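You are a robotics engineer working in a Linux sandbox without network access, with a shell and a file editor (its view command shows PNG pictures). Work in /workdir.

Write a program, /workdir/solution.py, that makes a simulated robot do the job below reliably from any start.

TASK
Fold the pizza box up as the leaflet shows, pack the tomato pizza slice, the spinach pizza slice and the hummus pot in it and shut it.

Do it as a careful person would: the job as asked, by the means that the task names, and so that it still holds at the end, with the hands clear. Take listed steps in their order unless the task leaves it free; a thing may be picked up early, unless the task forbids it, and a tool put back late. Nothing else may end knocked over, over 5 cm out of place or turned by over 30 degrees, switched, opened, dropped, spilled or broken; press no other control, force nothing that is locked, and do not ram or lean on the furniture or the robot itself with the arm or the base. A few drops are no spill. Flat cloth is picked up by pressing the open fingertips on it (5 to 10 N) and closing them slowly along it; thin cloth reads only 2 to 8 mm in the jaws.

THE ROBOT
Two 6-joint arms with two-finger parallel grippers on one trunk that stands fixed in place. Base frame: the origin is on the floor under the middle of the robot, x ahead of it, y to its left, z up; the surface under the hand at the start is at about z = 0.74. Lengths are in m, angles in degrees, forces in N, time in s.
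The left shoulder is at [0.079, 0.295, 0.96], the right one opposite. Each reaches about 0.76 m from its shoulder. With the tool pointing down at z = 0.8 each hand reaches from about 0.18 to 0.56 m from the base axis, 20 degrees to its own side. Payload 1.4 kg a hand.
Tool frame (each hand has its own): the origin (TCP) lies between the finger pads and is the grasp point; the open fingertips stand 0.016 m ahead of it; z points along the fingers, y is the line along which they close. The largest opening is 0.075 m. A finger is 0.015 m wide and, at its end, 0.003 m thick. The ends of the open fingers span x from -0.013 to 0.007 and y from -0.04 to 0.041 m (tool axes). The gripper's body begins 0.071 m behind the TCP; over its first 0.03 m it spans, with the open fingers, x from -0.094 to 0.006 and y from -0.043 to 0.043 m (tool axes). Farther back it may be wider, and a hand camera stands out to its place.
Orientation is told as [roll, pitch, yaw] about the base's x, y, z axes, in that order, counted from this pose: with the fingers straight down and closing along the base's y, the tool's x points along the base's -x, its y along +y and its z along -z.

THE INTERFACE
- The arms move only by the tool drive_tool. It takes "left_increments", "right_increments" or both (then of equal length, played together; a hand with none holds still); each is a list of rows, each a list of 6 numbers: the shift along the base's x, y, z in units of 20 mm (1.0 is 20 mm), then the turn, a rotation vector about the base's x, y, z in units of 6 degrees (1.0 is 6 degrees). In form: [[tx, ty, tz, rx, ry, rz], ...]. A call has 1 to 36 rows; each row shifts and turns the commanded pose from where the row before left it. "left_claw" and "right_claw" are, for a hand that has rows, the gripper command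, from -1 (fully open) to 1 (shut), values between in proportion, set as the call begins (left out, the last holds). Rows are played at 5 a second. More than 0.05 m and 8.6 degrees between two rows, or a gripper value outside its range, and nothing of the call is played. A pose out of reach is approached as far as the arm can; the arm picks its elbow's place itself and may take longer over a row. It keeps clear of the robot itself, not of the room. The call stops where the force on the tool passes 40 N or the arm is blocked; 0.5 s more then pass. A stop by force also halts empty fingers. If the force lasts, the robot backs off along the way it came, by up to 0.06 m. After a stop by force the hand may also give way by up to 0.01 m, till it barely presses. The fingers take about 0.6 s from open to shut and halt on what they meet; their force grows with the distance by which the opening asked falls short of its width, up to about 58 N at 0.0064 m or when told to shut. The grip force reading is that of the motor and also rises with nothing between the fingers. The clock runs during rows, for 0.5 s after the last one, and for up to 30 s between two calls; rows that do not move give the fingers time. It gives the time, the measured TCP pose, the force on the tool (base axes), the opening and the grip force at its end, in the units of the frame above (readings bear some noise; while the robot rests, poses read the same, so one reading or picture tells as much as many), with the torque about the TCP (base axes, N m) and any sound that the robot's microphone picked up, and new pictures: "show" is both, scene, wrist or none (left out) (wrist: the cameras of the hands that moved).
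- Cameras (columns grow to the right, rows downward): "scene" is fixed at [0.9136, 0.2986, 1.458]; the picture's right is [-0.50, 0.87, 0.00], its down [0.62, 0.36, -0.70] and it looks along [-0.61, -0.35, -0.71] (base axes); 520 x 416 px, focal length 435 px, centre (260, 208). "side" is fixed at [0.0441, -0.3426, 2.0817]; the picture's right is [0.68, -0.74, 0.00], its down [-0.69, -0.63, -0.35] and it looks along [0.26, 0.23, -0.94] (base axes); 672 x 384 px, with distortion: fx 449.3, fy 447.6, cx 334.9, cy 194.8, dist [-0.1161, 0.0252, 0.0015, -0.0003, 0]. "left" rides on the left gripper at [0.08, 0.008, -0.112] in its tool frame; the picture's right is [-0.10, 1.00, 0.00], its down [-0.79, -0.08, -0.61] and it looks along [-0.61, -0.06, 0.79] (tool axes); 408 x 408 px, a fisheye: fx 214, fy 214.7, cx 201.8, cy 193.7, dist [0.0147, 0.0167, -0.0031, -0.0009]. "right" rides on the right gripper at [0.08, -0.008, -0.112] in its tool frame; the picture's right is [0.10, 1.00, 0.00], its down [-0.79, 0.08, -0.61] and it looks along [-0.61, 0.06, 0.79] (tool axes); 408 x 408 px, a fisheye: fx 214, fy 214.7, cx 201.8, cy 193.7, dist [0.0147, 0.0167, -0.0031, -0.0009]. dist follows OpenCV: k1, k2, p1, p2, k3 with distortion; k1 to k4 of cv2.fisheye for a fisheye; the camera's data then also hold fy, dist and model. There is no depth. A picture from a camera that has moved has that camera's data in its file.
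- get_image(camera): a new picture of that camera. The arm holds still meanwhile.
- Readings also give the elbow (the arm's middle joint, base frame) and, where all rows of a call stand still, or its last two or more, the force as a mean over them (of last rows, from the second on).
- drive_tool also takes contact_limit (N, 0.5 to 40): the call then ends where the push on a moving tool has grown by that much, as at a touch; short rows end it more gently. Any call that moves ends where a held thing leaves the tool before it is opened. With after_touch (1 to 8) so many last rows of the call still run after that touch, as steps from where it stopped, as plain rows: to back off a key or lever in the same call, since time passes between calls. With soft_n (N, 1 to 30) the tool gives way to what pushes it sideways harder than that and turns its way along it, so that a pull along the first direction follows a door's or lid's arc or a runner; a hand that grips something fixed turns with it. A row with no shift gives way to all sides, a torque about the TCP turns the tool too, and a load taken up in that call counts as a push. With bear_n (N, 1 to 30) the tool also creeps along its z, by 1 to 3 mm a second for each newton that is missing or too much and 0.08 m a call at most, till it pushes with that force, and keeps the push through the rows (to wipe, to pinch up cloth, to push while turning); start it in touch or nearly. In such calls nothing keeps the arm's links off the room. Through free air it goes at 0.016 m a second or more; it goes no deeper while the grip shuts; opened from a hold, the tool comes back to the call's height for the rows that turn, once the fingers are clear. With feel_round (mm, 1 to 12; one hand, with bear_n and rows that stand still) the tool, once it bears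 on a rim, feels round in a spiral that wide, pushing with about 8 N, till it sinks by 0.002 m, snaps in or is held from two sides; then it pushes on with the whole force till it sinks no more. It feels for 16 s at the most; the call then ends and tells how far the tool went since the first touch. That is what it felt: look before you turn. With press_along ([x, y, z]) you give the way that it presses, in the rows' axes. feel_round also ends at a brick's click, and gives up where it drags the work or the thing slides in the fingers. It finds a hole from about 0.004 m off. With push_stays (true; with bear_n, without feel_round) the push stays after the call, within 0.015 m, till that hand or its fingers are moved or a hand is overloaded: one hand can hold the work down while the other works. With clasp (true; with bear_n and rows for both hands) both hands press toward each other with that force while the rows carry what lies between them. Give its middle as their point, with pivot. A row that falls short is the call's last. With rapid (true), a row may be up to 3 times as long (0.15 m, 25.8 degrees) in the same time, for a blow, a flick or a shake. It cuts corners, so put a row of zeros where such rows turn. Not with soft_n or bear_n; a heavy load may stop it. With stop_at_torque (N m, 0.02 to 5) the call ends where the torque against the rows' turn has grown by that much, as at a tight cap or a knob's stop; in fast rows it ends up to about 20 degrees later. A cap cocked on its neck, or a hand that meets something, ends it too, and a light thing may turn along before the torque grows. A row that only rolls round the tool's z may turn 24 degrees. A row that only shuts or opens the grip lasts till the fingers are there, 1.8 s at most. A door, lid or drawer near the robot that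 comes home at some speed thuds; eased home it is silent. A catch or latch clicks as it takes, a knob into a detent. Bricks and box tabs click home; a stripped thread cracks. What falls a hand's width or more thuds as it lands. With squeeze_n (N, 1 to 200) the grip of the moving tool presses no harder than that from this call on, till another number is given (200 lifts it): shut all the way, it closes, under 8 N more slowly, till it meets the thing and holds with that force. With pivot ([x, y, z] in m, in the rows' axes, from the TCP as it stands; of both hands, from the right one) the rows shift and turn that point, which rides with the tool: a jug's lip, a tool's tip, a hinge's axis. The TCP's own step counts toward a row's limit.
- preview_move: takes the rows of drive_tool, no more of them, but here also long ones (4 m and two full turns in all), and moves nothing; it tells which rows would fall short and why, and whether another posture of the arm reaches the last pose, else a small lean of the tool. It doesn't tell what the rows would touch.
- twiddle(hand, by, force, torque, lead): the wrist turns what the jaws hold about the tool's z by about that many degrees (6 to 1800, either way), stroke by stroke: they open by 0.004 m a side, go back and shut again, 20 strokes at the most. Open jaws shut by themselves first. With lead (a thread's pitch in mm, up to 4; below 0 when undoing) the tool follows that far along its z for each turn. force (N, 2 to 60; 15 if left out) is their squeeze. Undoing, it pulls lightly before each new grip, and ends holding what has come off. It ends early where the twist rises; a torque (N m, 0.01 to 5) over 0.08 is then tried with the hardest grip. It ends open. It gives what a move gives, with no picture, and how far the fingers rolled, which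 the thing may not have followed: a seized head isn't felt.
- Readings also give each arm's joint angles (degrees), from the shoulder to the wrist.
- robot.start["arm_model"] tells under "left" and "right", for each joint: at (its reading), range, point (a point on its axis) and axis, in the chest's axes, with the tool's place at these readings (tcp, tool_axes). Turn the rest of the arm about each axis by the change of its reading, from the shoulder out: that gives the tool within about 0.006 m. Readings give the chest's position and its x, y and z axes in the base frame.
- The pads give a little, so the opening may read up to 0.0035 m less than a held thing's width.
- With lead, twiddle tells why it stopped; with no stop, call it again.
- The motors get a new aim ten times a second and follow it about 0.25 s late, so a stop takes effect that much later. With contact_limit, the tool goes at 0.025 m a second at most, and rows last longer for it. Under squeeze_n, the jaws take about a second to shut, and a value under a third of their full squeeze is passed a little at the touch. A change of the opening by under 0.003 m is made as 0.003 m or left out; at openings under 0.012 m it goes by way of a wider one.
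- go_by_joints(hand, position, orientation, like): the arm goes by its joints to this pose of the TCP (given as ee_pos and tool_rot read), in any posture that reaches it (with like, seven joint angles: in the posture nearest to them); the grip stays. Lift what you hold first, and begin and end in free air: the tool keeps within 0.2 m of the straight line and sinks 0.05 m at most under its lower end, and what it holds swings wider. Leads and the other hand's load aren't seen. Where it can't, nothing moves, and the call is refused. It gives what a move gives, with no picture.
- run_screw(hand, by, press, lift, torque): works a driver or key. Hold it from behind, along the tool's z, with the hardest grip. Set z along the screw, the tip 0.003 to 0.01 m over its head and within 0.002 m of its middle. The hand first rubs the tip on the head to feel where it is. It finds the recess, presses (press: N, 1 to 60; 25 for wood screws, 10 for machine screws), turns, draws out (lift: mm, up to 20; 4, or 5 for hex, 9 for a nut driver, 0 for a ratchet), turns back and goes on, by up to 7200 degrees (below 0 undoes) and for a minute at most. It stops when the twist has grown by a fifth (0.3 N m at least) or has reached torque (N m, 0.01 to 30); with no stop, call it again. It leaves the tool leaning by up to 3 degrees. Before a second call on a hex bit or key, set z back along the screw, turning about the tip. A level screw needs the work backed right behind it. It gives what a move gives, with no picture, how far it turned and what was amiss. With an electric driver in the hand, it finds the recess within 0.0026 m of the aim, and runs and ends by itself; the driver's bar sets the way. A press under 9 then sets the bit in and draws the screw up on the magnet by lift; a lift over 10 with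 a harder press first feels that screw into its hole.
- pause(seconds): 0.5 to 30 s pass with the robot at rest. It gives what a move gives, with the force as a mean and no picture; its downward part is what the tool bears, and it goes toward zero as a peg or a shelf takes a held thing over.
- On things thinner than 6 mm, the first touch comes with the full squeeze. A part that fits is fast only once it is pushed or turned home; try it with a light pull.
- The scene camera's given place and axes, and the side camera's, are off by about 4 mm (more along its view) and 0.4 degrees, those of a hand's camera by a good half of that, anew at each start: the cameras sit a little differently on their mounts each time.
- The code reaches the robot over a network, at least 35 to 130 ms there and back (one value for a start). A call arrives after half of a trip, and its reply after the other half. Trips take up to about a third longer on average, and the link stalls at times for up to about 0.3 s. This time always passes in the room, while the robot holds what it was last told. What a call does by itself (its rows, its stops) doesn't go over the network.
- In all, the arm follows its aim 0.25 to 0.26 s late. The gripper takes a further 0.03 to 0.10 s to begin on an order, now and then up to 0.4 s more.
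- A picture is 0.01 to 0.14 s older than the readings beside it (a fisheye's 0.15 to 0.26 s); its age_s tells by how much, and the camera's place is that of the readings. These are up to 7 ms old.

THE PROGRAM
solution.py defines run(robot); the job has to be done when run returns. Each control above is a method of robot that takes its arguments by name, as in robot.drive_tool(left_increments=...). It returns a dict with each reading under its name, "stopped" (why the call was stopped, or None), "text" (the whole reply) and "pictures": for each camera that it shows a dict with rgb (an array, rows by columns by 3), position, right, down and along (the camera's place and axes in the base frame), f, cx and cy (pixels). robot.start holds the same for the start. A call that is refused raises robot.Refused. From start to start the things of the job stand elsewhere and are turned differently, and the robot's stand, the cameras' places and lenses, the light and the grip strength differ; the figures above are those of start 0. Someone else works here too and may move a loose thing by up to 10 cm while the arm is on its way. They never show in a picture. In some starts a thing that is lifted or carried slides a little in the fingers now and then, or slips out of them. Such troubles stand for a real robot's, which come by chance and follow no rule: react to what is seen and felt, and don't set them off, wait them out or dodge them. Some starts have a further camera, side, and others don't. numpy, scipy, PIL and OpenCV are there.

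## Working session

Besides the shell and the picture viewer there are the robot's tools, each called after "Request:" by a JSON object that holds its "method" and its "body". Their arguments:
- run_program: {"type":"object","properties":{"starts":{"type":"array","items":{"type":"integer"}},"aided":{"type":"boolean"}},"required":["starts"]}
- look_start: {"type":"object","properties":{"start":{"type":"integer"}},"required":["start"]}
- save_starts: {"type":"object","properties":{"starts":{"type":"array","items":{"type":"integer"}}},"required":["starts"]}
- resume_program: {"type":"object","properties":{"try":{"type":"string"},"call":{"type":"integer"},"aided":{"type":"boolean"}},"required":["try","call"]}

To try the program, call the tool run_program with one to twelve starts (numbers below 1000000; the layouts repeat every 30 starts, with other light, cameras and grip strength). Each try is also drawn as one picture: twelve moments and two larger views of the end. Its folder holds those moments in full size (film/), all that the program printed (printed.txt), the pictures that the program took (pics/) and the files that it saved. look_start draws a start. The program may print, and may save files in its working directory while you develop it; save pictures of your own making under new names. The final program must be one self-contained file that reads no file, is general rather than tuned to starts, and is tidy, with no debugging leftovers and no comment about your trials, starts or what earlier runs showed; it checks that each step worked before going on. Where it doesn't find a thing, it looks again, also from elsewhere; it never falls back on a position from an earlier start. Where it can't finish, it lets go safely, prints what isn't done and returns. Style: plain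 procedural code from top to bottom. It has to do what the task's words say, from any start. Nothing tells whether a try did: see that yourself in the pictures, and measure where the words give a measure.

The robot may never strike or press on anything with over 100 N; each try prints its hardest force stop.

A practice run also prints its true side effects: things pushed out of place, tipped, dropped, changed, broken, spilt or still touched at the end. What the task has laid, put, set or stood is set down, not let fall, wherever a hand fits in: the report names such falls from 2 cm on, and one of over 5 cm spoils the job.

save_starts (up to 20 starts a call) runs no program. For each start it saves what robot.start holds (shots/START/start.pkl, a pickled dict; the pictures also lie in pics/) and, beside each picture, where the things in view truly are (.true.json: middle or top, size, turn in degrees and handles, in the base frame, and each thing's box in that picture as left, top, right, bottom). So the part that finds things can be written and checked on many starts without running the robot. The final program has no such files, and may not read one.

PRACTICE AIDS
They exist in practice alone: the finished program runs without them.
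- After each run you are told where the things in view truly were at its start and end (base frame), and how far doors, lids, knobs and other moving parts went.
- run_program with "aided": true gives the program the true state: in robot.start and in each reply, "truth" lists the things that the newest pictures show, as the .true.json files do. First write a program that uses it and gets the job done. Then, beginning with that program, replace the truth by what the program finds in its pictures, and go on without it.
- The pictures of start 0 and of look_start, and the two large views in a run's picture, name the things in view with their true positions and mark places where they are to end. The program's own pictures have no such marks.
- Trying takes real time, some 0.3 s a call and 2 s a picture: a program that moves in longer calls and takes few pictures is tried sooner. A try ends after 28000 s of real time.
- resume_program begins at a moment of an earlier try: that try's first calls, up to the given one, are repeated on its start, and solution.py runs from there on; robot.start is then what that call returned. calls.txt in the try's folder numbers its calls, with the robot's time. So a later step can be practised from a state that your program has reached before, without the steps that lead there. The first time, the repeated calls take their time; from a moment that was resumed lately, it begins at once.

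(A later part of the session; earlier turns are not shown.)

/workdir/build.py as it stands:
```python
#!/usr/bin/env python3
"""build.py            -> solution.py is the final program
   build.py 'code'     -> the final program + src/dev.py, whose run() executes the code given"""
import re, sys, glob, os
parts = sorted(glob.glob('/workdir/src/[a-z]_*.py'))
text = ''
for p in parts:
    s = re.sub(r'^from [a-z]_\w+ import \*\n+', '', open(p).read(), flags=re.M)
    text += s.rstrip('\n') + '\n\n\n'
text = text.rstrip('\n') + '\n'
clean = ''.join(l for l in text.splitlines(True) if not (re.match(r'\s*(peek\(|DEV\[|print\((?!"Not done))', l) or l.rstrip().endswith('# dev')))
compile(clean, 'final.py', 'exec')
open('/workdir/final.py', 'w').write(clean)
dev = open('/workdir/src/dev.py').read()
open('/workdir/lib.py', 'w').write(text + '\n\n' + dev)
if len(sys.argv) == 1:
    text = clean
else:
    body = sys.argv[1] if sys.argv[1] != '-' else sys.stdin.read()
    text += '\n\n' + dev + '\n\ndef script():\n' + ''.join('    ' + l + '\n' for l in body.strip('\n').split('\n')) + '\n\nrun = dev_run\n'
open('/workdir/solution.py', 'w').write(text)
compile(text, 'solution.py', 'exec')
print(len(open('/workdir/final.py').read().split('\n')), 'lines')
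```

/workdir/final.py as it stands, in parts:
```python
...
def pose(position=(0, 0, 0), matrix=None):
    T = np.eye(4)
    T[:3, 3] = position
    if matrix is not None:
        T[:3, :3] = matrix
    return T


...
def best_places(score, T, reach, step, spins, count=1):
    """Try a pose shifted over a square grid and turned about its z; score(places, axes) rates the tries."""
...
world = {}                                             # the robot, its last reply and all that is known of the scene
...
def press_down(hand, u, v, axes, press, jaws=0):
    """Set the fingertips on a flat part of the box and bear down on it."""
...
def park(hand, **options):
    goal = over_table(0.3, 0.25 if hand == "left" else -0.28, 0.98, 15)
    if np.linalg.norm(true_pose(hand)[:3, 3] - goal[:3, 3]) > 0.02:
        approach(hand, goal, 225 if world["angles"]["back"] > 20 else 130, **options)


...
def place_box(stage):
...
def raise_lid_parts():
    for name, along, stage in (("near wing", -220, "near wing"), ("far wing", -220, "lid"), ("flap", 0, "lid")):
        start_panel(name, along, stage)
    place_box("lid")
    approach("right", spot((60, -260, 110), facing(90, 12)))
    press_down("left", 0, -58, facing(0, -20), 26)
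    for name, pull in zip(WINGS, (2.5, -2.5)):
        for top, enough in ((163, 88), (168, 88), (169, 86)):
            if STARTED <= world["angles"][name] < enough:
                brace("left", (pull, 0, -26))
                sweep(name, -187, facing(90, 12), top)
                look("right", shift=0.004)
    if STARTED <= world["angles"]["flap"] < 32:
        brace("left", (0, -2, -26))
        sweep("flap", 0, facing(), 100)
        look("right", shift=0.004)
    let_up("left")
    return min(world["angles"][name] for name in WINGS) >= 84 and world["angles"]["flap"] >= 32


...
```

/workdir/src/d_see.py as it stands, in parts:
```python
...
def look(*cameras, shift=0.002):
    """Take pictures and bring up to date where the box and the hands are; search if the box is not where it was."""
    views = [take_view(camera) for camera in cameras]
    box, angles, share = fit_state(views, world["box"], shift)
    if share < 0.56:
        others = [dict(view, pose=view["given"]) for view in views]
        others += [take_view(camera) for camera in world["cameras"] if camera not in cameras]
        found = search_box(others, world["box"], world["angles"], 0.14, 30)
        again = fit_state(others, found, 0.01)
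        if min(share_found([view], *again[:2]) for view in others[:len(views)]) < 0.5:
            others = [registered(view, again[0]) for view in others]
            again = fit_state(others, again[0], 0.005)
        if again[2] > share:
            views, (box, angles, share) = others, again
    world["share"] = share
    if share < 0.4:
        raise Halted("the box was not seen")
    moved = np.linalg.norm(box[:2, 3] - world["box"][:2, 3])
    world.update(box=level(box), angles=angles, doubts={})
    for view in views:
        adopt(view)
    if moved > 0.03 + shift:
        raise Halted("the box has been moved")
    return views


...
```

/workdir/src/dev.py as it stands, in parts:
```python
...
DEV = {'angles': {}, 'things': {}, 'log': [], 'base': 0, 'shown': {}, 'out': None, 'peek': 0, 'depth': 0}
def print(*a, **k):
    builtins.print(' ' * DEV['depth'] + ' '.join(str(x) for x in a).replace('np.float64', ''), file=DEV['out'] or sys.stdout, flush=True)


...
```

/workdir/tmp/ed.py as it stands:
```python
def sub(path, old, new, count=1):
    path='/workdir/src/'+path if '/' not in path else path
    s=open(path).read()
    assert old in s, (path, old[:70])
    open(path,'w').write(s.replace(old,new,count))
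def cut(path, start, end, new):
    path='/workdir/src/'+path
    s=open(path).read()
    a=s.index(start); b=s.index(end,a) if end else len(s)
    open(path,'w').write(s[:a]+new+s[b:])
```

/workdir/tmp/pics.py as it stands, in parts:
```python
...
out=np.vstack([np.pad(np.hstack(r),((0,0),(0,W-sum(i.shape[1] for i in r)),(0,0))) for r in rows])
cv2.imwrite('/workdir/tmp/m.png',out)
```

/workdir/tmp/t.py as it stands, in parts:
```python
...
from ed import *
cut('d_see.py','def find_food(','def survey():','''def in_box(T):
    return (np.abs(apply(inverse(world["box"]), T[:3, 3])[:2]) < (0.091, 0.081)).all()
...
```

```bash
cd /workdir; python3 - <<'EOF'
import sys; sys.path.insert(0,'/workdir/tmp')
from ed import sub
sub('f_fold.py','''    place_box("lid")
    press_down("left", 0, -10,''','''    place_box("lid")
    park("right")
    press_down("left", 0, -10,''')
EOF
./build.py; cat > tmp/lint.py <<'EOF'
import ast,builtins,re,collections
src=open('/workdir/final.py').read(); t=ast.parse(src)
loads=collections.Counter(n.id for n in ast.walk(t) if isinstance(n,ast.Name) and isinstance(n.ctx,ast.Load))
top=set()
for n in t.body:
    if isinstance(n,(ast.FunctionDef,ast.ClassDef)): top.add(n.name)
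    elif isinstance(n,(ast.Import,ast.ImportFrom)): top|={(a.asname or a.name).split('.')[0] for a in n.names}
    else: top|={m.id for m in ast.walk(n) if isinstance(m,ast.Name) and isinstance(m.ctx,ast.Store)}
print('unused top',[n for n in top if not loads[n]])
for f in t.body:
    if isinstance(f,ast.FunctionDef):
        st={m.id for m in ast.walk(f) if isinstance(m,ast.Name) and isinstance(m.ctx,ast.Store)}|{a.arg for m in ast.walk(f) if isinstance(m,ast.arguments) for a in m.args+m.kwonlyargs+[x for x in (m.vararg,m.kwarg) if x]}|{m.name for m in ast.walk(f) if isinstance(m,(ast.FunctionDef,ast.ExceptHandler)) and m is not f and m.name}
        ld={m.id for m in ast.walk(f) if isinstance(m,ast.Name) and isinstance(m.ctx,ast.Load)}
        if st-ld-{'_'}: print(f.name,'unused',st-ld-{'_'})
        if ld-st-top-set(dir(builtins)): print(f.name,'UNDEFINED',ld-st-top-set(dir(builtins)))
print('long',[(i+1,len(l)) for i,l in enumerate(src.split('\n')) if len(l)>150])
print([l.strip() for l in src.split('\n') if re.search(r'print\(|peek|DEV|open\(|truth|trial|# dev',l)])
for k in set(re.findall(r'world\["([a-z ]+)"\]',src)): print(k,len(re.findall('"'+k+'"',src)),end='; ')
EOF
python3 tmp/lint.py; echo; wc final.py; sed -n 1,30p final.py; cat src/h_shut.py
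```

```text
2457 lines
unused top ['run']
glare_scorer unused {'R', 'name'}
pot_scorer unused {'name'}
near_pot_scorer unused {'name'}
long [(280, 156), (566, 151)]
['def trial(start):', 'box = max([box] + [pose(0.016 * way) @ box for way in RING[::4]], key=lambda start: trial(start) + 0.02 * (start is box))', 'print("Not done:", trouble)']
stage 5; right 159; doubts 9; packed 14; idle drags 5; heard 5; box 43; robot 8; angles 59; just sought 4; wall 2; taken 3; far limit 2; cameras 11; share 1; near edge 12; play 9; food 37; left 145; reply 7; attempts 3; 
  2456  16421 122356 final.py
import re
from contextlib import suppress
from itertools import product

import numpy as np
import cv2
from scipy.optimize import lsq_linear
from scipy.sparse.csgraph import dijkstra
from scipy.spatial import ConvexHull, cKDTree
from scipy.spatial.transform import Rotation


# ---------------------------------------------------------------- poses

def unit(v):
    v = np.asarray(v, float)
    return v / np.linalg.norm(v)


def cosd(angle):
    return np.cos(np.radians(angle))


def sind(angle):
    return np.sin(np.radians(angle))


def mm(*values):
    return np.array(values, float) / 1000

from g_pack import *


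# ---------------------------------------------------------------- shutting the lid

def lid_point(back, lid, out):
    """Where (v, z) a point of the lid's outer face is, so many mm from its crease."""
    return np.array([-81.5, 1.3]) + 49.3 * ray(180 - back) + out * ray(180 - back - lid) + 1.3 * ray(270 - back - lid)


def flap_point(lid, flap, out):
    """The same for the flap's outer face, with the back wall up."""
    return np.array([-81.5, 50.6]) + 153.4 * ray(90 - lid) + out * ray(90 - lid - flap) + 1.3 * ray(180 - lid - flap)


def on_lid(v, z, lean, jaws=WIDEST):
    """The right hand with its forward fingertip at a place over the box's middle."""
    return spot((0, v, z), facing(0, lean), (0, jaws / 2 + 2, 16))


def before_box(v, z, lean):
    return spot((0, v, z), facing(0, -lean, 8), (0, -2, 16))


def lower_lid():
    """With the left hand against the front wall, push the back wall up from behind and the lid over."""
    back, lid = world["angles"]["back"], world["angles"]["lid"]
    approach("left", before_box(115, 60, 33), jaws=0, squeeze_n=200)
    look("left")
    move("left", before_box(92, 38, 33), before_box(84, 38, 33), step=0.006)
    end = lid_point(back, lid, 153.4)
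    way = [(-214, 131, 33, 0, 0.3, 0.3), (-166, 164, 38, 0, 0.4, 0.2), (-122, 181, 40, 0, 0.5, 0.1)]
    way = [(*end - (5, 36), 26, 0, 0, 0)] + [row for row in way if row[0] > end[0] + 5]
    if back + lid > 62:
        way = [(*lid_point(back, lid, 110) - (25, 0), 42, 0, 0, 0)]
    way += [(*lid_point(70, lid + 5, 70), 42, 0, 0.8, -0.5), (*lid_point(72, lid + 5, 70), 45, WIDEST, 1, 0)]
    way += [(*lid_point(90, angle, 70), lean, WIDEST, *2.3 * ray(-angle - 14))
            for angle, lean in ((14, 46), (30, 46), (45, 44), (56, 42)) if angle > lid + 8]
    if lid > 35:                                       # a lid bent this far would not take the wall along; the rear finger does
        way = [(lid_point(back, lid, 55)[0] - 28, 92, 46, WIDEST, 0, 0), (-75, 92, 46, WIDEST, 1, -0.5), (-48, 92, 44, WIDEST, 1.2, -1)]
    way += [(*lid_point(90, angle, 71), 100 - angle, WIDEST, 0.8, -2) for angle in (58, 60)]
    behind = min(way[0][0] - 19, end[0] - 40 * cosd(back + lid + world["angles"]["flap"]) - 22)
    jaws = way[0][3]
    approach("right", on_lid(behind - 4, 205, 15, jaws), 225, jaws=jaws, squeeze_n=200)
    look("right")
    move("right", on_lid(behind, way[0][1] + 30, way[0][2] - 6, jaws), on_lid(*way[0][:4]))
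    for name, angle in (("back", 60), ("lid", 40)):
        expect(name, angle, 30)
    for rows in stretches(way, 6):
        brace("left", (0, -0.3 - 0.5 * rows[-1, 4], 0))
        follow("right", [on_lid(*row[:4]) for row in rows], np.c_[np.zeros(6), rows[:, 4:]], (0, rows[-1, 3] / 2, 16), jaws=rows[-1, 3])
        peek("right", f"{rows[-1].round()}", (0, rows[-1, 3] / 2 + 2, 16))
    stay("left", 3)
    move("left", before_box(110, 40, 33), before_box(135, 80, 35), before_box(125, 112, 35), step=0.01)
    v, z = where("right", (0, WIDEST / 2 + 2, 16))[1:] - lid_point(90, 60, 0)
    felt = np.degrees(np.arctan2(v, z))
    print("felt", felt)
    if felt < 51:
        raise Halted("the lid does not go down")
    track(back=90, lid=felt + 2)
    look("left", shift=0.008)


def tuck():
    """Bend the flap in and lead it behind the front wall with the left hand, while the right one holds against that."""
    def lid():
        return world["angles"]["back"] + world["angles"]["lid"] - 90

    def on_top(angle):
        return about(apply(held, mm(0, -WIDEST / 2, 16)), world["box"][:3, 0] * (first - angle)) @ held

    def work(way):
        """Rows of the lid's and the flap's angle and the right hand's downward push."""
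        for rows in stretches(way, 3):
            pushes = [135 / lever * ramp(flap, rest - 3, rest + 55) * ray(-a - flap) for a, flap, _ in rows]
            places = [before_box(*flap_point(a, flap, lever), 35) for a, flap, _ in rows]
            extra[0] = np.clip(steer("left", places, np.c_[np.zeros(3), pushes], (0, -2, 16), extra[0] * [1, 1, 0.6], 0.35), -2, 2)
            against = (0, -pushes[-1][0] - extra[0, 1] - 0.5, -rows[-1, 2])
            extra[1] = np.clip(steer("right", [on_top(a) for a in rows[:, 0]], [against] * 3, finger, extra[1] * [1, 0.7, 0.7], 0.35), -2, 2)
            peek("left", f"{rows[-1].round()} want {flap_point(*rows[-1, :2], lever)}", (0, -2, 16))
            peek("right", "   ", finger)

    finger, held, first = (0, WIDEST / 2 + 2, 16), true_pose("right"), lid()
    for tries_left in (2, 1, 0):
        angle, rest, lever, extra = lid(), min(world["angles"]["flap"], 80), 31, np.zeros((2, 3))
        move("left", before_box(*flap_point(angle, rest - 12, lever), 35), step=0.008)
        settle("left", before_box(*flap_point(angle, rest - 10, lever), 35))
        work([(angle, flap, 1.2) for flap in np.linspace(rest - 10, 108, 8)])
        track(back=88, lid=angle + 6)
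        expect("flap", 98, 25)
        look("left", shift=0.004)
        lever = np.clip(np.linalg.norm(where("left", (0, -2, 16))[1:] - flap_point(lid(), 0, 0)), 22, 38)
        if lever < 35 or not tries_left:               # a fingertip at the flap's very end could not lead it below the wall's top
            break
        print("again", lever)
        work([(lid(), flap, 1.2) for flap in (95, 75, 55)])
        move("left", before_box(125, 112, 35), step=0.01)
        track(back=90, lid=first)
        expect("flap", 58, 20)
        look("left", shift=0.004)
    print("lever", lever, world["angles"]["back"], world["angles"]["lid"], world["angles"]["flap"])
    last = 90 - np.degrees(np.arcsin((lever + 1) / 153.4))
    work([(lid(), world["angles"]["flap"], 2)] + [(a, 107, 3.5) for a in np.linspace(lid(), last, 5)] + [(last, 105, 5), (last, 95, 5)])
    for share in (0.5, 0):
        lean_on("left", share * world["left"]["push"])
        lean_on("right", wrench(true_pose("right"), finger, (0, share * 3, -5)))
        peek("left", "ease", (0, -2, 16))
    move("left", before_box(105, 80, 35), before_box(125, 112, 35), step=0.01)
    peek("right", "left off", finger)
    for angle, press in ((85, 5), (90, 6)):
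        follow("right", [on_top(angle)] * 4, (0, 0.5, -press), finger)
        peek("right", f"press {press}", finger)
    stay("right", 4)
    move("right", pose(mm(0, -8, 4) @ world["box"][:3, :3].T) @ true_pose("right"), lifted(true_pose("right"), 150), step=0.01)
    for name in ("back", "lid", "flap"):
        expect(name, 90, 15)


def is_shut():
    return world["angles"]["back"] > 80 and world["angles"]["back"] + world["angles"]["lid"] > 176


def shut_lid():
    if world["angles"]["back"] + world["angles"]["lid"] < 150:
        place_box("shut")
        lower_lid()
        tuck()
        park("right")
        move("left", spot((-40, 110, 150), facing(0, -15, 10)), jaws=WIDEST)
        look("left", "right", *world["cameras"], shift=0.01)
    return is_shut()
```

```bash
cd /workdir; python3 - <<'EOF'
import sys; sys.path.insert(0,'/workdir/tmp')
from ed import sub
sub('d_see.py','    world["share"] = share\n','    world["share"] = share  # dev\n')
EOF
./build.py; sed -n '278,281p;564,567p' final.py; cp final.py tmp/final124.py
```

```text
2456 lines
    _, labels, blots, _ = cv2.connectedComponentsWithStats(dark)
    dark *= blots[labels, cv2.CC_STAT_AREA] > 250
    return {"picture": picture, "pose": camera, "given": camera, "centre": centre, "covariance": covariance, "table": table, "shade": shade, "brown": brown,
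            "light": np.log(cv2.GaussianBlur(0.4 * rgb[..., 1] + 0.6 * rgb[..., 2], (0, 0), 0.6) + 20),
    eye, rises = view["pose"][:3, 3], np.arange(-21, 28, 3)
    score, spins = (near_pot_scorer(view, name, 0.002), [0]) if name == POT else (slice_scorer(view, name, 0.002), [-2, 0, 2])
    scores = np.array([best_places(score, pose((eye - T[:3, 3]) * rise / 1000 / (eye[2] - T[2, 3])) @ T, 0.006, 0.001, spins)[0][0] for rise in rises])
    return np.average(rises, weights=np.exp(scores / 0.03)) if scores.max() > 0.6 else 0.0
```

```bash
cd /workdir; python3 - <<'EOF'
import sys; sys.path.insert(0,'/workdir/tmp')
from ed import sub
sub('b_track.py','''"table": table, "shade": shade, "brown": brown,
            "light"''','''"table": table,
            "shade": shade, "brown": brown, "light"''')
sub('b_track.py','''    scores = np.array([best_places(score, pose((eye - T[:3, 3]) * rise / 1000 / (eye[2] - T[2, 3])) @ T, 0.006, 0.001, spins)[0][0] for rise in rises])
''','''    sight = (eye - T[:3, 3]) / (eye[2] - T[2, 3])
    scores = np.array([best_places(score, pose(sight * rise / 1000) @ T, 0.006, 0.001, spins)[0][0] for rise in rises])
''')
EOF
./build.py; python3 tmp/lint.py | grep -E "long|UNDEF"; cp final.py tmp/final124.py; cmp final.py solution.py && echo same
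```

```text
2457 lines
long []
same
```

Request:
{"method": "run_program", "body": {"starts": [200,201,202,203,204,205,206,207,208,209,210,211], "aided": false}}

```text
start 200: the program ran to its end; ended at 1426 s after 742 calls; force stops 0; side effects: none; picture: runs/124_start200/film.png
truly, at the start (base frame, m): pizza box middle [0.453, -0.101, 0.741], turned -173.0 degrees; tomato pizza slice middle [0.373, 0.178, 0.748], turned -4.0 degrees; pizza box inside top [0.453, -0.103, 0.743], turned -173.0 degrees; spinach pizza slice middle [0.525, 0.131, 0.748], turned -103.0 degrees; hummus pot middle [0.601, 0.21, 0.75], turned -94.0 degrees; pan support middle [0.459, 0.294, 0.781], turned 90.0 degrees; pizza box right side middle [0.338, -0.116, 0.741], turned to 0.0 degrees (shut 90.0, open 0.0); pizza box right back ear middle [0.351, -0.221, 0.741], turned to 0.0 degrees (shut 90.0, open 0.0); pan support middle [0.503, 0.294, 0.781], turned 90.0 degrees; pizza box right front ear middle [0.324, -0.009, 0.741], turned to -0.0 degrees (shut 90.0, open 0.0); pizza box inner wall middle [0.433, 0.059, 0.741], turned to 0.0 degrees (shut 90.0, open 0.0); pizza box wall top middle [0.436, 0.032, 0.741], turned to -0.0 degrees (shut 90.0, open 0.0); pan support middle [0.547, 0.294, 0.781], turned 90.0 degrees; small enamel disc middle [0.348, 0.39, 0.747], turned -90.0 degrees; drying block middle [0.525, 0.308, 0.752], turned -90.0 degrees; pizza box back wall middle [0.466, -0.207, 0.741], turned to -0.0 degrees (shut 90.0, open 0.0)
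truly, at the end (base frame, m): pizza box inside top [0.368, -0.045, 0.743], turned -174.0 degrees; pan support middle [0.459, 0.294, 0.781], turned 90.0 degrees; small enamel disc middle [0.348, 0.39, 0.747], turned -90.0 degrees; pizza box back wall middle [0.376, -0.126, 0.766], turned to 88.0 degrees (shut 90.0, open 0.0); pan support middle [0.503, 0.294, 0.781], turned 90.0 degrees; pizza box wall top middle [0.359, 0.034, 0.79], turned to 91.0 degrees (shut 90.0, open 0.0); pizza box front wall middle [0.359, 0.038, 0.766], turned to 89.4 degrees (shut 90.0, open 0.0); pizza box inner wall middle [0.359, 0.03, 0.766], turned to 88.2 degrees (shut 90.0, open 0.0); pizza box right lid wing middle [0.282, -0.058, 0.768], turned to 90.1 degrees (shut 90.0, open 0.0); pizza box lid middle [0.368, -0.05, 0.787], turned to 94.4 degrees (shut 90.0, open 0.0); pizza box lid flap middle [0.36, 0.026, 0.764], turned to 85.4 degrees (shut 90.0, open 0.0); pizza box right side middle [0.276, -0.054, 0.766], turned to 89.6 degrees (shut 90.0, open 0.0); pan support middle [0.547, 0.294, 0.781], turned 90.0 degrees; small flame crown middle [0.348, 0.462, 0.75], turned -90.0 degrees; drying block middle [0.525, 0.308, 0.752], turned -90.0 degrees; enamel ring middle [0.458, 0.427, 0.747], turned -90.0 degrees
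truly, parts that move: pizza box right side turns from 90 (shut) to 0 (open) degrees: 0 at the start, 0 to 158.1 on the way, 89.6 at the end; pizza box right back ear turns from 90 (shut) to 0 (open) degrees: 0 at the start, -69 to 160.4 on the way, 89.5 at the end; pizza box right front ear turns from 90 (shut) to 0 (open) degrees: -0 at the start, -69.1 to 161.4 on the way, 89.6 at the end; pizza box inner wall turns from 90 (shut) to 0 (open) degrees: 0 at the start, -0.1 to 108.6 on the way, 88.2 at the end; pizza box wall top turns from 90 (shut) to 0 (open) degrees: -0 at the start, -4.1 to 95.8 on the way, 91 at the end; pizza box back wall turns from 90 (shut) to 0 (open) degrees: -0 at the start, -1.2 to 90.5 on the way, 88 at the end; pizza box right lid wing turns from 90 (shut) to 0 (open) degrees: 0 at the start, 0 to 162.8 on the way, 90.1 at the end; pizza box lid turns from 90 (shut) to 0 (open) degrees: 0 at the start, -0.2 to 94.4 on the way, 94.4 at the end

start 201: the program ran to its end; ended at 1704 s after 912 calls; force stops 1, the hardest at 40 N; side effects: none; picture: runs/124_start201/film.png
truly, at the start (base frame, m): pizza box middle [0.339, -0.117, 0.741], turned 166.0 degrees; tomato pizza slice middle [0.302, 0.148, 0.748], turned -65.0 degrees; pizza box inside top [0.339, -0.119, 0.743], turned 166.0 degrees; spinach pizza slice middle [0.447, 0.133, 0.748], turned 21.0 degrees; hummus pot middle [0.57, 0.214, 0.75], turned 96.0 degrees; pan support middle [0.359, 0.244, 0.781], turned 90.0 degrees; pan support middle [0.403, 0.244, 0.781], turned 90.0 degrees; pan support middle [0.447, 0.244, 0.781], turned 90.0 degrees; pan support middle [0.491, 0.244, 0.781], turned 90.0 degrees; drying block middle [0.425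, 0.258, 0.752], turned -90.0 degrees; pizza box right side middle [0.226, -0.089, 0.741], turned to 0.0 degrees (shut 90.0, open 0.0); pizza box back wall middle [0.314, -0.22, 0.741], turned to -0.0 degrees (shut 90.0, open 0.0); pizza box front wall middle [0.364, -0.014, 0.741], turned to -0.0 degrees (shut 90.0, open 0.0); pizza box right back ear middle [0.201, -0.192, 0.741], turned to 0.0 degrees (shut 90.0, open 0.0); pizza box right front ear middle [0.252, 0.015, 0.741], turned to -0.0 degrees (shut 90.0, open 0.0); pizza box wall top middle [0.371, 0.013, 0.741], turned to -0.0 degrees (shut 90.0, open 0.0)
truly, at the end (base frame, m): pizza box middle [0.37, -0.031, 0.741], turned -176.0 degrees; pan support middle [0.359, 0.244, 0.781], turned 90.0 degrees; pan support middle [0.403, 0.244, 0.781], turned 90.0 degrees; pan support middle [0.447, 0.244, 0.781], turned 90.0 degrees; small enamel disc middle [0.248, 0.34, 0.747], turned -90.0 degrees; drying block middle [0.425, 0.258, 0.752], turned -90.0 degrees; enamel ring middle [0.358, 0.377, 0.747], turned -90.0 degrees; pan support middle [0.491, 0.244, 0.781], turned 90.0 degrees; small flame crown middle [0.248, 0.412, 0.75], turned -90.0 degrees; pizza box back wall middle [0.376, -0.114, 0.766], turned to 87.4 degrees (shut 90.0, open 0.0); pizza box wall top middle [0.365, 0.047, 0.79], turned to 92.8 degrees (shut 90.0, open 0.0); pizza box front wall middle [0.365, 0.05, 0.766], turned to 89.4 degrees (shut 90.0, open 0.0); pizza box inner wall middle [0.365, 0.043, 0.766], turned to 86.3 degrees (shut 90.0, open 0.0); pizza box lid flap middle [0.365, 0.039, 0.77], turned to 86.9 degrees (shut 90.0, open 0.0); pizza box right lid wing middle [0.285, -0.041, 0.771], turned to 92.9 degrees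 (shut 90.0, open 0.0); pizza box lid middle [0.371, -0.038, 0.79], turned to 92.7 degrees (shut 90.0, open 0.0)
truly, parts that move: pizza box right side turns from 90 (shut) to 0 (open) degrees: 0 at the start, 0 to 157.9 on the way, 89.6 at the end; pizza box back wall turns from 90 (shut) to 0 (open) degrees: -0 at the start, -1.2 to 90.5 on the way, 87.4 at the end; pizza box front wall turns from 90 (shut) to 0 (open) degrees: -0 at the start, -2.4 to 90.6 on the way, 89.4 at the end; pizza box right back ear turns from 90 (shut) to 0 (open) degrees: 0 at the start, -68.1 to 160.5 on the way, 89.4 at the end; pizza box right front ear turns from 90 (shut) to 0 (open) degrees: -0 at the start, -68.2 to 160.9 on the way, 89.6 at the end; pizza box wall top turns from 90 (shut) to 0 (open) degrees: -0 at the start, -4.1 to 96.6 on the way, 92.8 at the end; pizza box lid turns from 90 (shut) to 0 (open) degrees: 0 at the start, -0.6 to 94.4 on the way, 92.7 at the end; pizza box inner wall turns from 90 (shut) to 0 (open) degrees: -0 at the start, -0.3 to 110.7 on the way, 86.3 at the end

start 202: the program ran to its end; ended at 1671 s after 880 calls; force stops 2, the hardest at 40 N; side effects: none; picture: runs/124_start202/film.png
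truly, at the start (base frame, m): pizza box middle [0.411, 0.02, 0.741], turned 173.0 degrees; tomato pizza slice middle [0.315, 0.29, 0.748], turned -130.0 degrees; pizza box inside top [0.411, 0.019, 0.743], turned 173.0 degrees; spinach pizza slice middle [0.534, 0.253, 0.748], turned -93.0 degrees; hummus pot middle [0.688, 0.189, 0.75], turned -28.0 degrees; pizza box right back ear middle [0.283, -0.07, 0.741], turned to 0.0 degrees (shut 90.0, open 0.0); pizza box right side middle [0.296, 0.035, 0.741], turned to 0.0 degrees (shut 90.0, open 0.0); pizza box back wall middle [0.398, -0.085, 0.741], turned to -0.0 degrees (shut 90.0, open 0.0); pizza box right lid wing middle [0.28, -0.175, 0.741], turned to 0.0 degrees (shut 90.0, open 0.0); pizza box right front ear middle [0.31, 0.142, 0.741], turned to -0.0 degrees (shut 90.0, open 0.0); pan support middle [0.409, 0.344, 0.781], turned 90.0 degrees; pizza box lid middle [0.385, -0.185, 0.741], turned to 0.0 degrees (shut 90.0, open 0.0); pan support middle [0.453, 0.344, 0.781], turned 90.0 degrees; pizza box front wall middle [0.425, 0.126, 0.741], turned to -0.0 degrees (shut 90.0, open 0.0); pizza box inner wall middle [0.432, 0.181, 0.741], turned to 0.0 degrees (shut 90.0, open 0.0); pizza box wall top middle [0.429, 0.153, 0.741], turned to -0.0 degrees (shut 90.0, open 0.0)
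truly, at the end (base frame, m): pizza box inside top [0.369, -0.047, 0.743], turned -175.0 degrees; pan support middle [0.409, 0.344, 0.781], turned 90.0 degrees; pan support middle [0.453, 0.344, 0.781], turned 90.0 degrees; pizza box back wall middle [0.376, -0.127, 0.766], turned to 87.6 degrees (shut 90.0, open 0.0); pizza box wall top middle [0.362, 0.033, 0.79], turned to 93.5 degrees (shut 90.0, open 0.0); pan support middle [0.497, 0.344, 0.781], turned 90.0 degrees; pizza box front wall middle [0.362, 0.037, 0.766], turned to 89.4 degrees (shut 90.0, open 0.0); small enamel disc middle [0.298, 0.44, 0.747], turned -90.0 degrees; pizza box inner wall middle [0.362, 0.03, 0.766], turned to 85.6 degrees (shut 90.0, open 0.0); pizza box lid flap middle [0.363, 0.025, 0.764], turned to 85.0 degrees (shut 90.0, open 0.0); drying block middle [0.475, 0.358, 0.752], turned -90.0 degrees; pizza box right lid wing middle [0.283, -0.057, 0.768], turned to 90.6 degrees (shut 90.0, open 0.0); pizza box lid middle [0.37, -0.052, 0.787], turned to 94.7 degrees (shut 90.0, open 0.0); pizza box right side middle [0.278, -0.053, 0.766], turned to 89.6 degrees (shut 90.0, open 0.0); pan support middle [0.542, 0.344, 0.781], turned 92.0 degrees; enamel ring middle [0.408, 0.477, 0.747], turned -90.0 degrees
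truly, parts that move: pizza box right back ear turns from 90 (shut) to 0 (open) degrees: 0 at the start, -62.9 to 160.7 on the way, 89.4 at the end; pizza box right side turns from 90 (shut) to 0 (open) degrees: 0 at the start, 0 to 156.4 on the way, 89.6 at the end; pizza box back wall turns from 90 (shut) to 0 (open) degrees: -0 at the start, -1.2 to 90.5 on the way, 87.6 at the end; pizza box right lid wing turns from 90 (shut) to 0 (open) degrees: 0 at the start, 0 to 162.5 on the way, 90.6 at the end; pizza box right front ear turns from 90 (shut) to 0 (open) degrees: -0 at the start, -62.9 to 160.6 on the way, 89.6 at the end; pizza box lid turns from 90 (shut) to 0 (open) degrees: 0 at the start, -0.3 to 94.7 on the way, 94.7 at the end; pizza box front wall turns from 90 (shut) to 0 (open) degrees: -0 at the start, -2.6 to 90.6 on the way, 89.4 at the end; pizza box inner wall turns from 90 (shut) to 0 (open) degrees: 0 at the start, 0 to 110.1 on the way, 85.6 at the end

start 203: the program ran to its end; ended at 1819 s after 880 calls; force stops 0; side effects: none; picture: runs/124_start203/film.png
truly, at the start (base frame, m): pizza box middle [0.428, -0.204, 0.741], turned 156.0 degrees; tomato pizza slice middle [0.379, 0.079, 0.748], turned -173.0 degrees; pizza box inside top [0.428, -0.206, 0.743], turned 156.0 degrees; spinach pizza slice middle [0.566, 0.077, 0.748], turned 176.0 degrees; hummus pot middle [0.717, 0.188, 0.75], turned -47.0 degrees; burner body middle [0.513, 0.53, 0.788], turned -90.0 degrees; small flame crown middle [0.348, 0.362, 0.75], turned -90.0 degrees; pizza box right side middle [0.322, -0.158, 0.741], turned to 0.0 degrees (shut 90.0, open 0.0); pizza box right front ear middle [0.365, -0.06, 0.741], turned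 to -0.0 degrees (shut 90.0, open 0.0); pizza box right back ear middle [0.28, -0.255, 0.741], turned to 0.0 degrees (shut 90.0, open 0.0); enamel ring middle [0.458, 0.327, 0.747], turned -90.0 degrees; small enamel disc middle [0.348, 0.29, 0.747], turned -90.0 degrees; pizza box front wall middle [0.471, -0.107, 0.741], turned to -0.0 degrees (shut 90.0, open 0.0); pizza box back wall middle [0.386, -0.302, 0.741], turned to -0.0 degrees (shut 90.0, open 0.0); pizza box wall top middle [0.482, -0.082, 0.741], turned to -0.0 degrees (shut 90.0, open 0.0); pizza box inner wall middle [0.493, -0.056, 0.741], turned to -0.0 degrees (shut 90.0, open 0.0)
truly, at the end (base frame, m): pizza box middle [0.366, -0.039, 0.741], turned -175.0 degrees; small enamel disc middle [0.348, 0.29, 0.747], turned -90.0 degrees; pan support middle [0.459, 0.194, 0.781], turned 90.0 degrees; small flame crown middle [0.348, 0.362, 0.75], turned -90.0 degrees; pan support middle [0.503, 0.194, 0.781], turned 90.0 degrees; pizza box wall top middle [0.359, 0.039, 0.791], turned to 89.7 degrees (shut 90.0, open 0.0); pizza box back wall middle [0.374, -0.121, 0.766], turned to 87.5 degrees (shut 90.0, open 0.0); enamel ring middle [0.458, 0.327, 0.747], turned -90.0 degrees; pizza box front wall middle [0.359, 0.042, 0.766], turned to 89.4 degrees (shut 90.0, open 0.0); pizza box inner wall middle [0.36, 0.035, 0.766], turned to 89.5 degrees (shut 90.0, open 0.0); pizza box lid flap middle [0.36, 0.031, 0.768], turned to 86.4 degrees (shut 90.0, open 0.0); pan support middle [0.547, 0.194, 0.781], turned 90.0 degrees; pizza box right lid wing middle [0.281, -0.051, 0.771], turned to 93.0 degrees (shut 90.0, open 0.0); pizza box lid middle [0.367, -0.046, 0.789], turned to 93.3 degrees (shut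 90.0, open 0.0); drying block middle [0.525, 0.208, 0.752], turned -90.0 degrees; pizza box right side middle [0.275, -0.047, 0.766], turned to 89.6 degrees (shut 90.0, open 0.0)
truly, parts that move: pizza box right side turns from 90 (shut) to 0 (open) degrees: 0 at the start, 0 to 158.2 on the way, 89.6 at the end; pizza box right front ear turns from 90 (shut) to 0 (open) degrees: -0 at the start, -69.1 to 160.6 on the way, 89.6 at the end; pizza box right back ear turns from 90 (shut) to 0 (open) degrees: 0 at the start, -69.1 to 161 on the way, 89.4 at the end; pizza box front wall turns from 90 (shut) to 0 (open) degrees: -0 at the start, -2.2 to 90.6 on the way, 89.4 at the end; pizza box back wall turns from 90 (shut) to 0 (open) degrees: -0 at the start, -1.2 to 90.5 on the way, 87.5 at the end; pizza box wall top turns from 90 (shut) to 0 (open) degrees: -0 at the start, -4.1 to 95.9 on the way, 89.7 at the end; pizza box inner wall turns from 90 (shut) to 0 (open) degrees: -0 at the start, -0.2 to 109.5 on the way, 89.5 at the end; pizza box right lid wing turns from 90 (shut) to 0 (open) degrees: 0 at the start, 0 to 165 on the way, 93 at the end

start 204: the program ran to its end; ended at 1867 s after 927 calls; force stops 0; side effects: none; picture: runs/124_start204/film.png
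truly, at the start (base frame, m): pizza box middle [0.509, -0.148, 0.741], turned 153.0 degrees; tomato pizza slice middle [0.4, 0.105, 0.748], turned 125.0 degrees; pizza box inside top [0.509, -0.149, 0.743], turned 153.0 degrees; spinach pizza slice middle [0.59, 0.11, 0.748], turned -100.0 degrees; hummus pot middle [0.741, 0.125, 0.75], turned 15.0 degrees; pizza box right back ear middle [0.358, -0.19, 0.741], turned to 0.0 degrees (shut 90.0, open 0.0); pizza box right side middle [0.406, -0.095, 0.741], turned to 0.0 degrees (shut 90.0, open 0.0); pizza box right lid wing middle [0.32, -0.288, 0.741], turned to 0.0 degrees (shut 90.0, open 0.0); pizza box back wall middle [0.461, -0.242, 0.741], turned to -0.0 degrees (shut 90.0, open 0.0); pizza box lid middle [0.416, -0.333, 0.741], turned to 0.0 degrees (shut 90.0, open 0.0); pizza box right front ear middle [0.454, 0.001, 0.741], turned to -0.0 degrees (shut 90.0, open 0.0); small flame crown middle [0.398, 0.362, 0.75], turned -90.0 degrees; pizza box front wall middle [0.557, -0.053, 0.741], turned to -0.0 degrees (shut 90.0, open 0.0); pizza box left back ear middle [0.565, -0.294, 0.741], turned to 0.0 degrees (shut 90.0, open 0.0); pizza box lid flap middle [0.372, -0.419, 0.741], turned to 0.0 degrees (shut 90.0, open 0.0); pizza box wall top middle [0.57, -0.028, 0.741], turned to -0.0 degrees (shut 90.0, open 0.0)
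truly, at the end (base frame, m): small enamel disc middle [0.398, 0.29, 0.747], turned -90.0 degrees; pan support middle [0.481, 0.208, 0.781], turned 84.0 degrees; small flame crown middle [0.398, 0.362, 0.75], turned -90.0 degrees; pizza box back wall middle [0.411, -0.126, 0.766], turned to 87.5 degrees (shut 90.0, open 0.0); pan support middle [0.525, 0.203, 0.78], turned 84.0 degrees; pizza box right lid wing middle [0.325, -0.047, 0.769], turned to 90.8 degrees (shut 90.0, open 0.0); pizza box wall top middle [0.412, 0.035, 0.79], turned to 93.1 degrees (shut 90.0, open 0.0); pizza box right side middle [0.32, -0.043, 0.766], turned to 89.6 degrees (shut 90.0, open 0.0); pizza box lid middle [0.411, -0.05, 0.788], turned to 94.2 degrees (shut 90.0, open 0.0); pizza box front wall middle [0.412, 0.039, 0.766], turned to 89.4 degrees (shut 90.0, open 0.0); enamel ring middle [0.508, 0.327, 0.747], turned -90.0 degrees; pizza box inner wall middle [0.412, 0.032, 0.766], turned to 86.1 degrees (shut 90.0, open 0.0); pizza box lid flap middle [0.412, 0.027, 0.766], turned to 85.5 degrees (shut 90.0, open 0.0); pan support middle [0.568, 0.199, 0.781], turned 84.0 degrees; drying block middle [0.548, 0.215, 0.752], turned -96.0 degrees; pizza box left lid wing middle [0.498, -0.048, 0.769], turned to 90.1 degrees (shut 90.0, open 0.0)
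truly, parts that move: pizza box right back ear turns from 90 (shut) to 0 (open) degrees: 0 at the start, -60.1 to 161.3 on the way, 89.4 at the end; pizza box right side turns from 90 (shut) to 0 (open) degrees: 0 at the start, 0 to 155.6 on the way, 89.6 at the end; pizza box right lid wing turns from 90 (shut) to 0 (open) degrees: 0 at the start, 0 to 162.9 on the way, 90.8 at the end; pizza box back wall turns from 90 (shut) to 0 (open) degrees: -0 at the start, -0.5 to 90.5 on the way, 87.5 at the end; pizza box lid turns from 90 (shut) to 0 (open) degrees: 0 at the start, -0.8 to 94.3 on the way, 94.2 at the end; pizza box right front ear turns from 90 (shut) to 0 (open) degrees: -0 at the start, -60.2 to 157.7 on the way, 89.6 at the end; pizza box front wall turns from 90 (shut) to 0 (open) degrees: -0 at the start, -6.9 to 90.6 on the way, 89.4 at the end; pizza box left back ear turns from 90 (shut) to 0 (open) degrees: 0 at the start, -68.9 to 157.1 on the way, 89.4 at the end

start 205: the program ran to its end; ended at 1595 s after 803 calls; force stops 0; side effects: none; picture: runs/124_start205/film.png
truly, at the start (base frame, m): pizza box middle [0.476, -0.189, 0.741], turned 179.0 degrees; tomato pizza slice middle [0.337, 0.105, 0.748], turned 10.0 degrees; pizza box inside top [0.476, -0.19, 0.743], turned 179.0 degrees; spinach pizza slice middle [0.475, 0.074, 0.748], turned -115.0 degrees; hummus pot middle [0.62, 0.035, 0.75], turned 105.0 degrees; pizza box right side middle [0.36, -0.187, 0.741], turned to 0.0 degrees (shut 90.0, open 0.0); pizza box right back ear middle [0.359, -0.293, 0.741], turned to 0.0 degrees (shut 90.0, open 0.0); pizza box right front ear middle [0.361, -0.08, 0.741], turned to -0.0 degrees (shut 90.0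, open 0.0); pizza box back wall middle [0.475, -0.295, 0.741], turned to -0.0 degrees (shut 90.0, open 0.0); pizza box right lid wing middle [0.368, -0.398, 0.741], turned to 0.0 degrees (shut 90.0, open 0.0); pizza box front wall middle [0.477, -0.082, 0.741], turned to -0.0 degrees (shut 90.0, open 0.0); pizza box wall top middle [0.477, -0.054, 0.741], turned to -0.0 degrees (shut 90.0, open 0.0); pan support middle [0.459, 0.194, 0.781], turned 90.0 degrees; pizza box lid middle [0.474, -0.396, 0.741], turned to 0.0 degrees (shut 90.0, open 0.0); pizza box inner wall middle [0.477, -0.027, 0.741], turned to 0.0 degrees (shut 90.0, open 0.0); small enamel disc middle [0.348, 0.29, 0.747], turned -90.0 degrees
truly, at the end (base frame, m): small enamel disc middle [0.348, 0.29, 0.747], turned -90.0 degrees; pan support middle [0.459, 0.194, 0.781], turned 90.0 degrees; small flame crown middle [0.348, 0.362, 0.75], turned -90.0 degrees; pizza box back wall middle [0.37, -0.117, 0.766], turned to 87.7 degrees (shut 90.0, open 0.0); pan support middle [0.503, 0.194, 0.781], turned 90.0 degrees; pizza box wall top middle [0.35, 0.043, 0.79], turned to 93.3 degrees (shut 90.0, open 0.0); enamel ring middle [0.458, 0.327, 0.747], turned -90.0 degrees; pizza box front wall middle [0.349, 0.047, 0.766], turned to 89.4 degrees (shut 90.0, open 0.0); pizza box inner wall middle [0.35, 0.04, 0.766], turned to 85.8 degrees (shut 90.0, open 0.0); pizza box lid flap middle [0.351, 0.035, 0.764], turned to 85.0 degrees (shut 90.0, open 0.0); pizza box right lid wing middle [0.273, -0.05, 0.768], turned to 89.6 degrees (shut 90.0, open 0.0); pizza box lid middle [0.36, -0.041, 0.787], turned to 94.7 degrees (shut 90.0, open 0.0); pan support middle [0.547, 0.194, 0.781], turned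 90.0 degrees; pizza box right side middle [0.268, -0.046, 0.766], turned to 89.7 degrees (shut 90.0, open 0.0); drying block middle [0.525, 0.208, 0.752], turned -90.0 degrees; pan support middle [0.591, 0.194, 0.781], turned 90.0 degrees
truly, parts that move: pizza box right side turns from 90 (shut) to 0 (open) degrees: 0 at the start, 0 to 153.5 on the way, 89.7 at the end; pizza box right back ear turns from 90 (shut) to 0 (open) degrees: 0 at the start, -53.5 to 160.6 on the way, 89.4 at the end; pizza box right front ear turns from 90 (shut) to 0 (open) degrees: -0 at the start, -53.5 to 160.1 on the way, 89.6 at the end; pizza box back wall turns from 90 (shut) to 0 (open) degrees: -0 at the start, -1.2 to 90.5 on the way, 87.7 at the end; pizza box right lid wing turns from 90 (shut) to 0 (open) degrees: 0 at the start, 0 to 162.2 on the way, 89.6 at the end; pizza box front wall turns from 90 (shut) to 0 (open) degrees: -0 at the start, -2.6 to 90.6 on the way, 89.4 at the end; pizza box wall top turns from 90 (shut) to 0 (open) degrees: -0 at the start, -4.2 to 96.2 on the way, 93.3 at the end; pizza box lid turns from 90 (shut) to 0 (open) degrees: 0 at the start, -0.4 to 94.7 on the way, 94.7 at the end

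start 206: the program ran to its end; ended at 1592 s after 854 calls; force stops 0; side effects: none; picture: runs/124_start206/film.png
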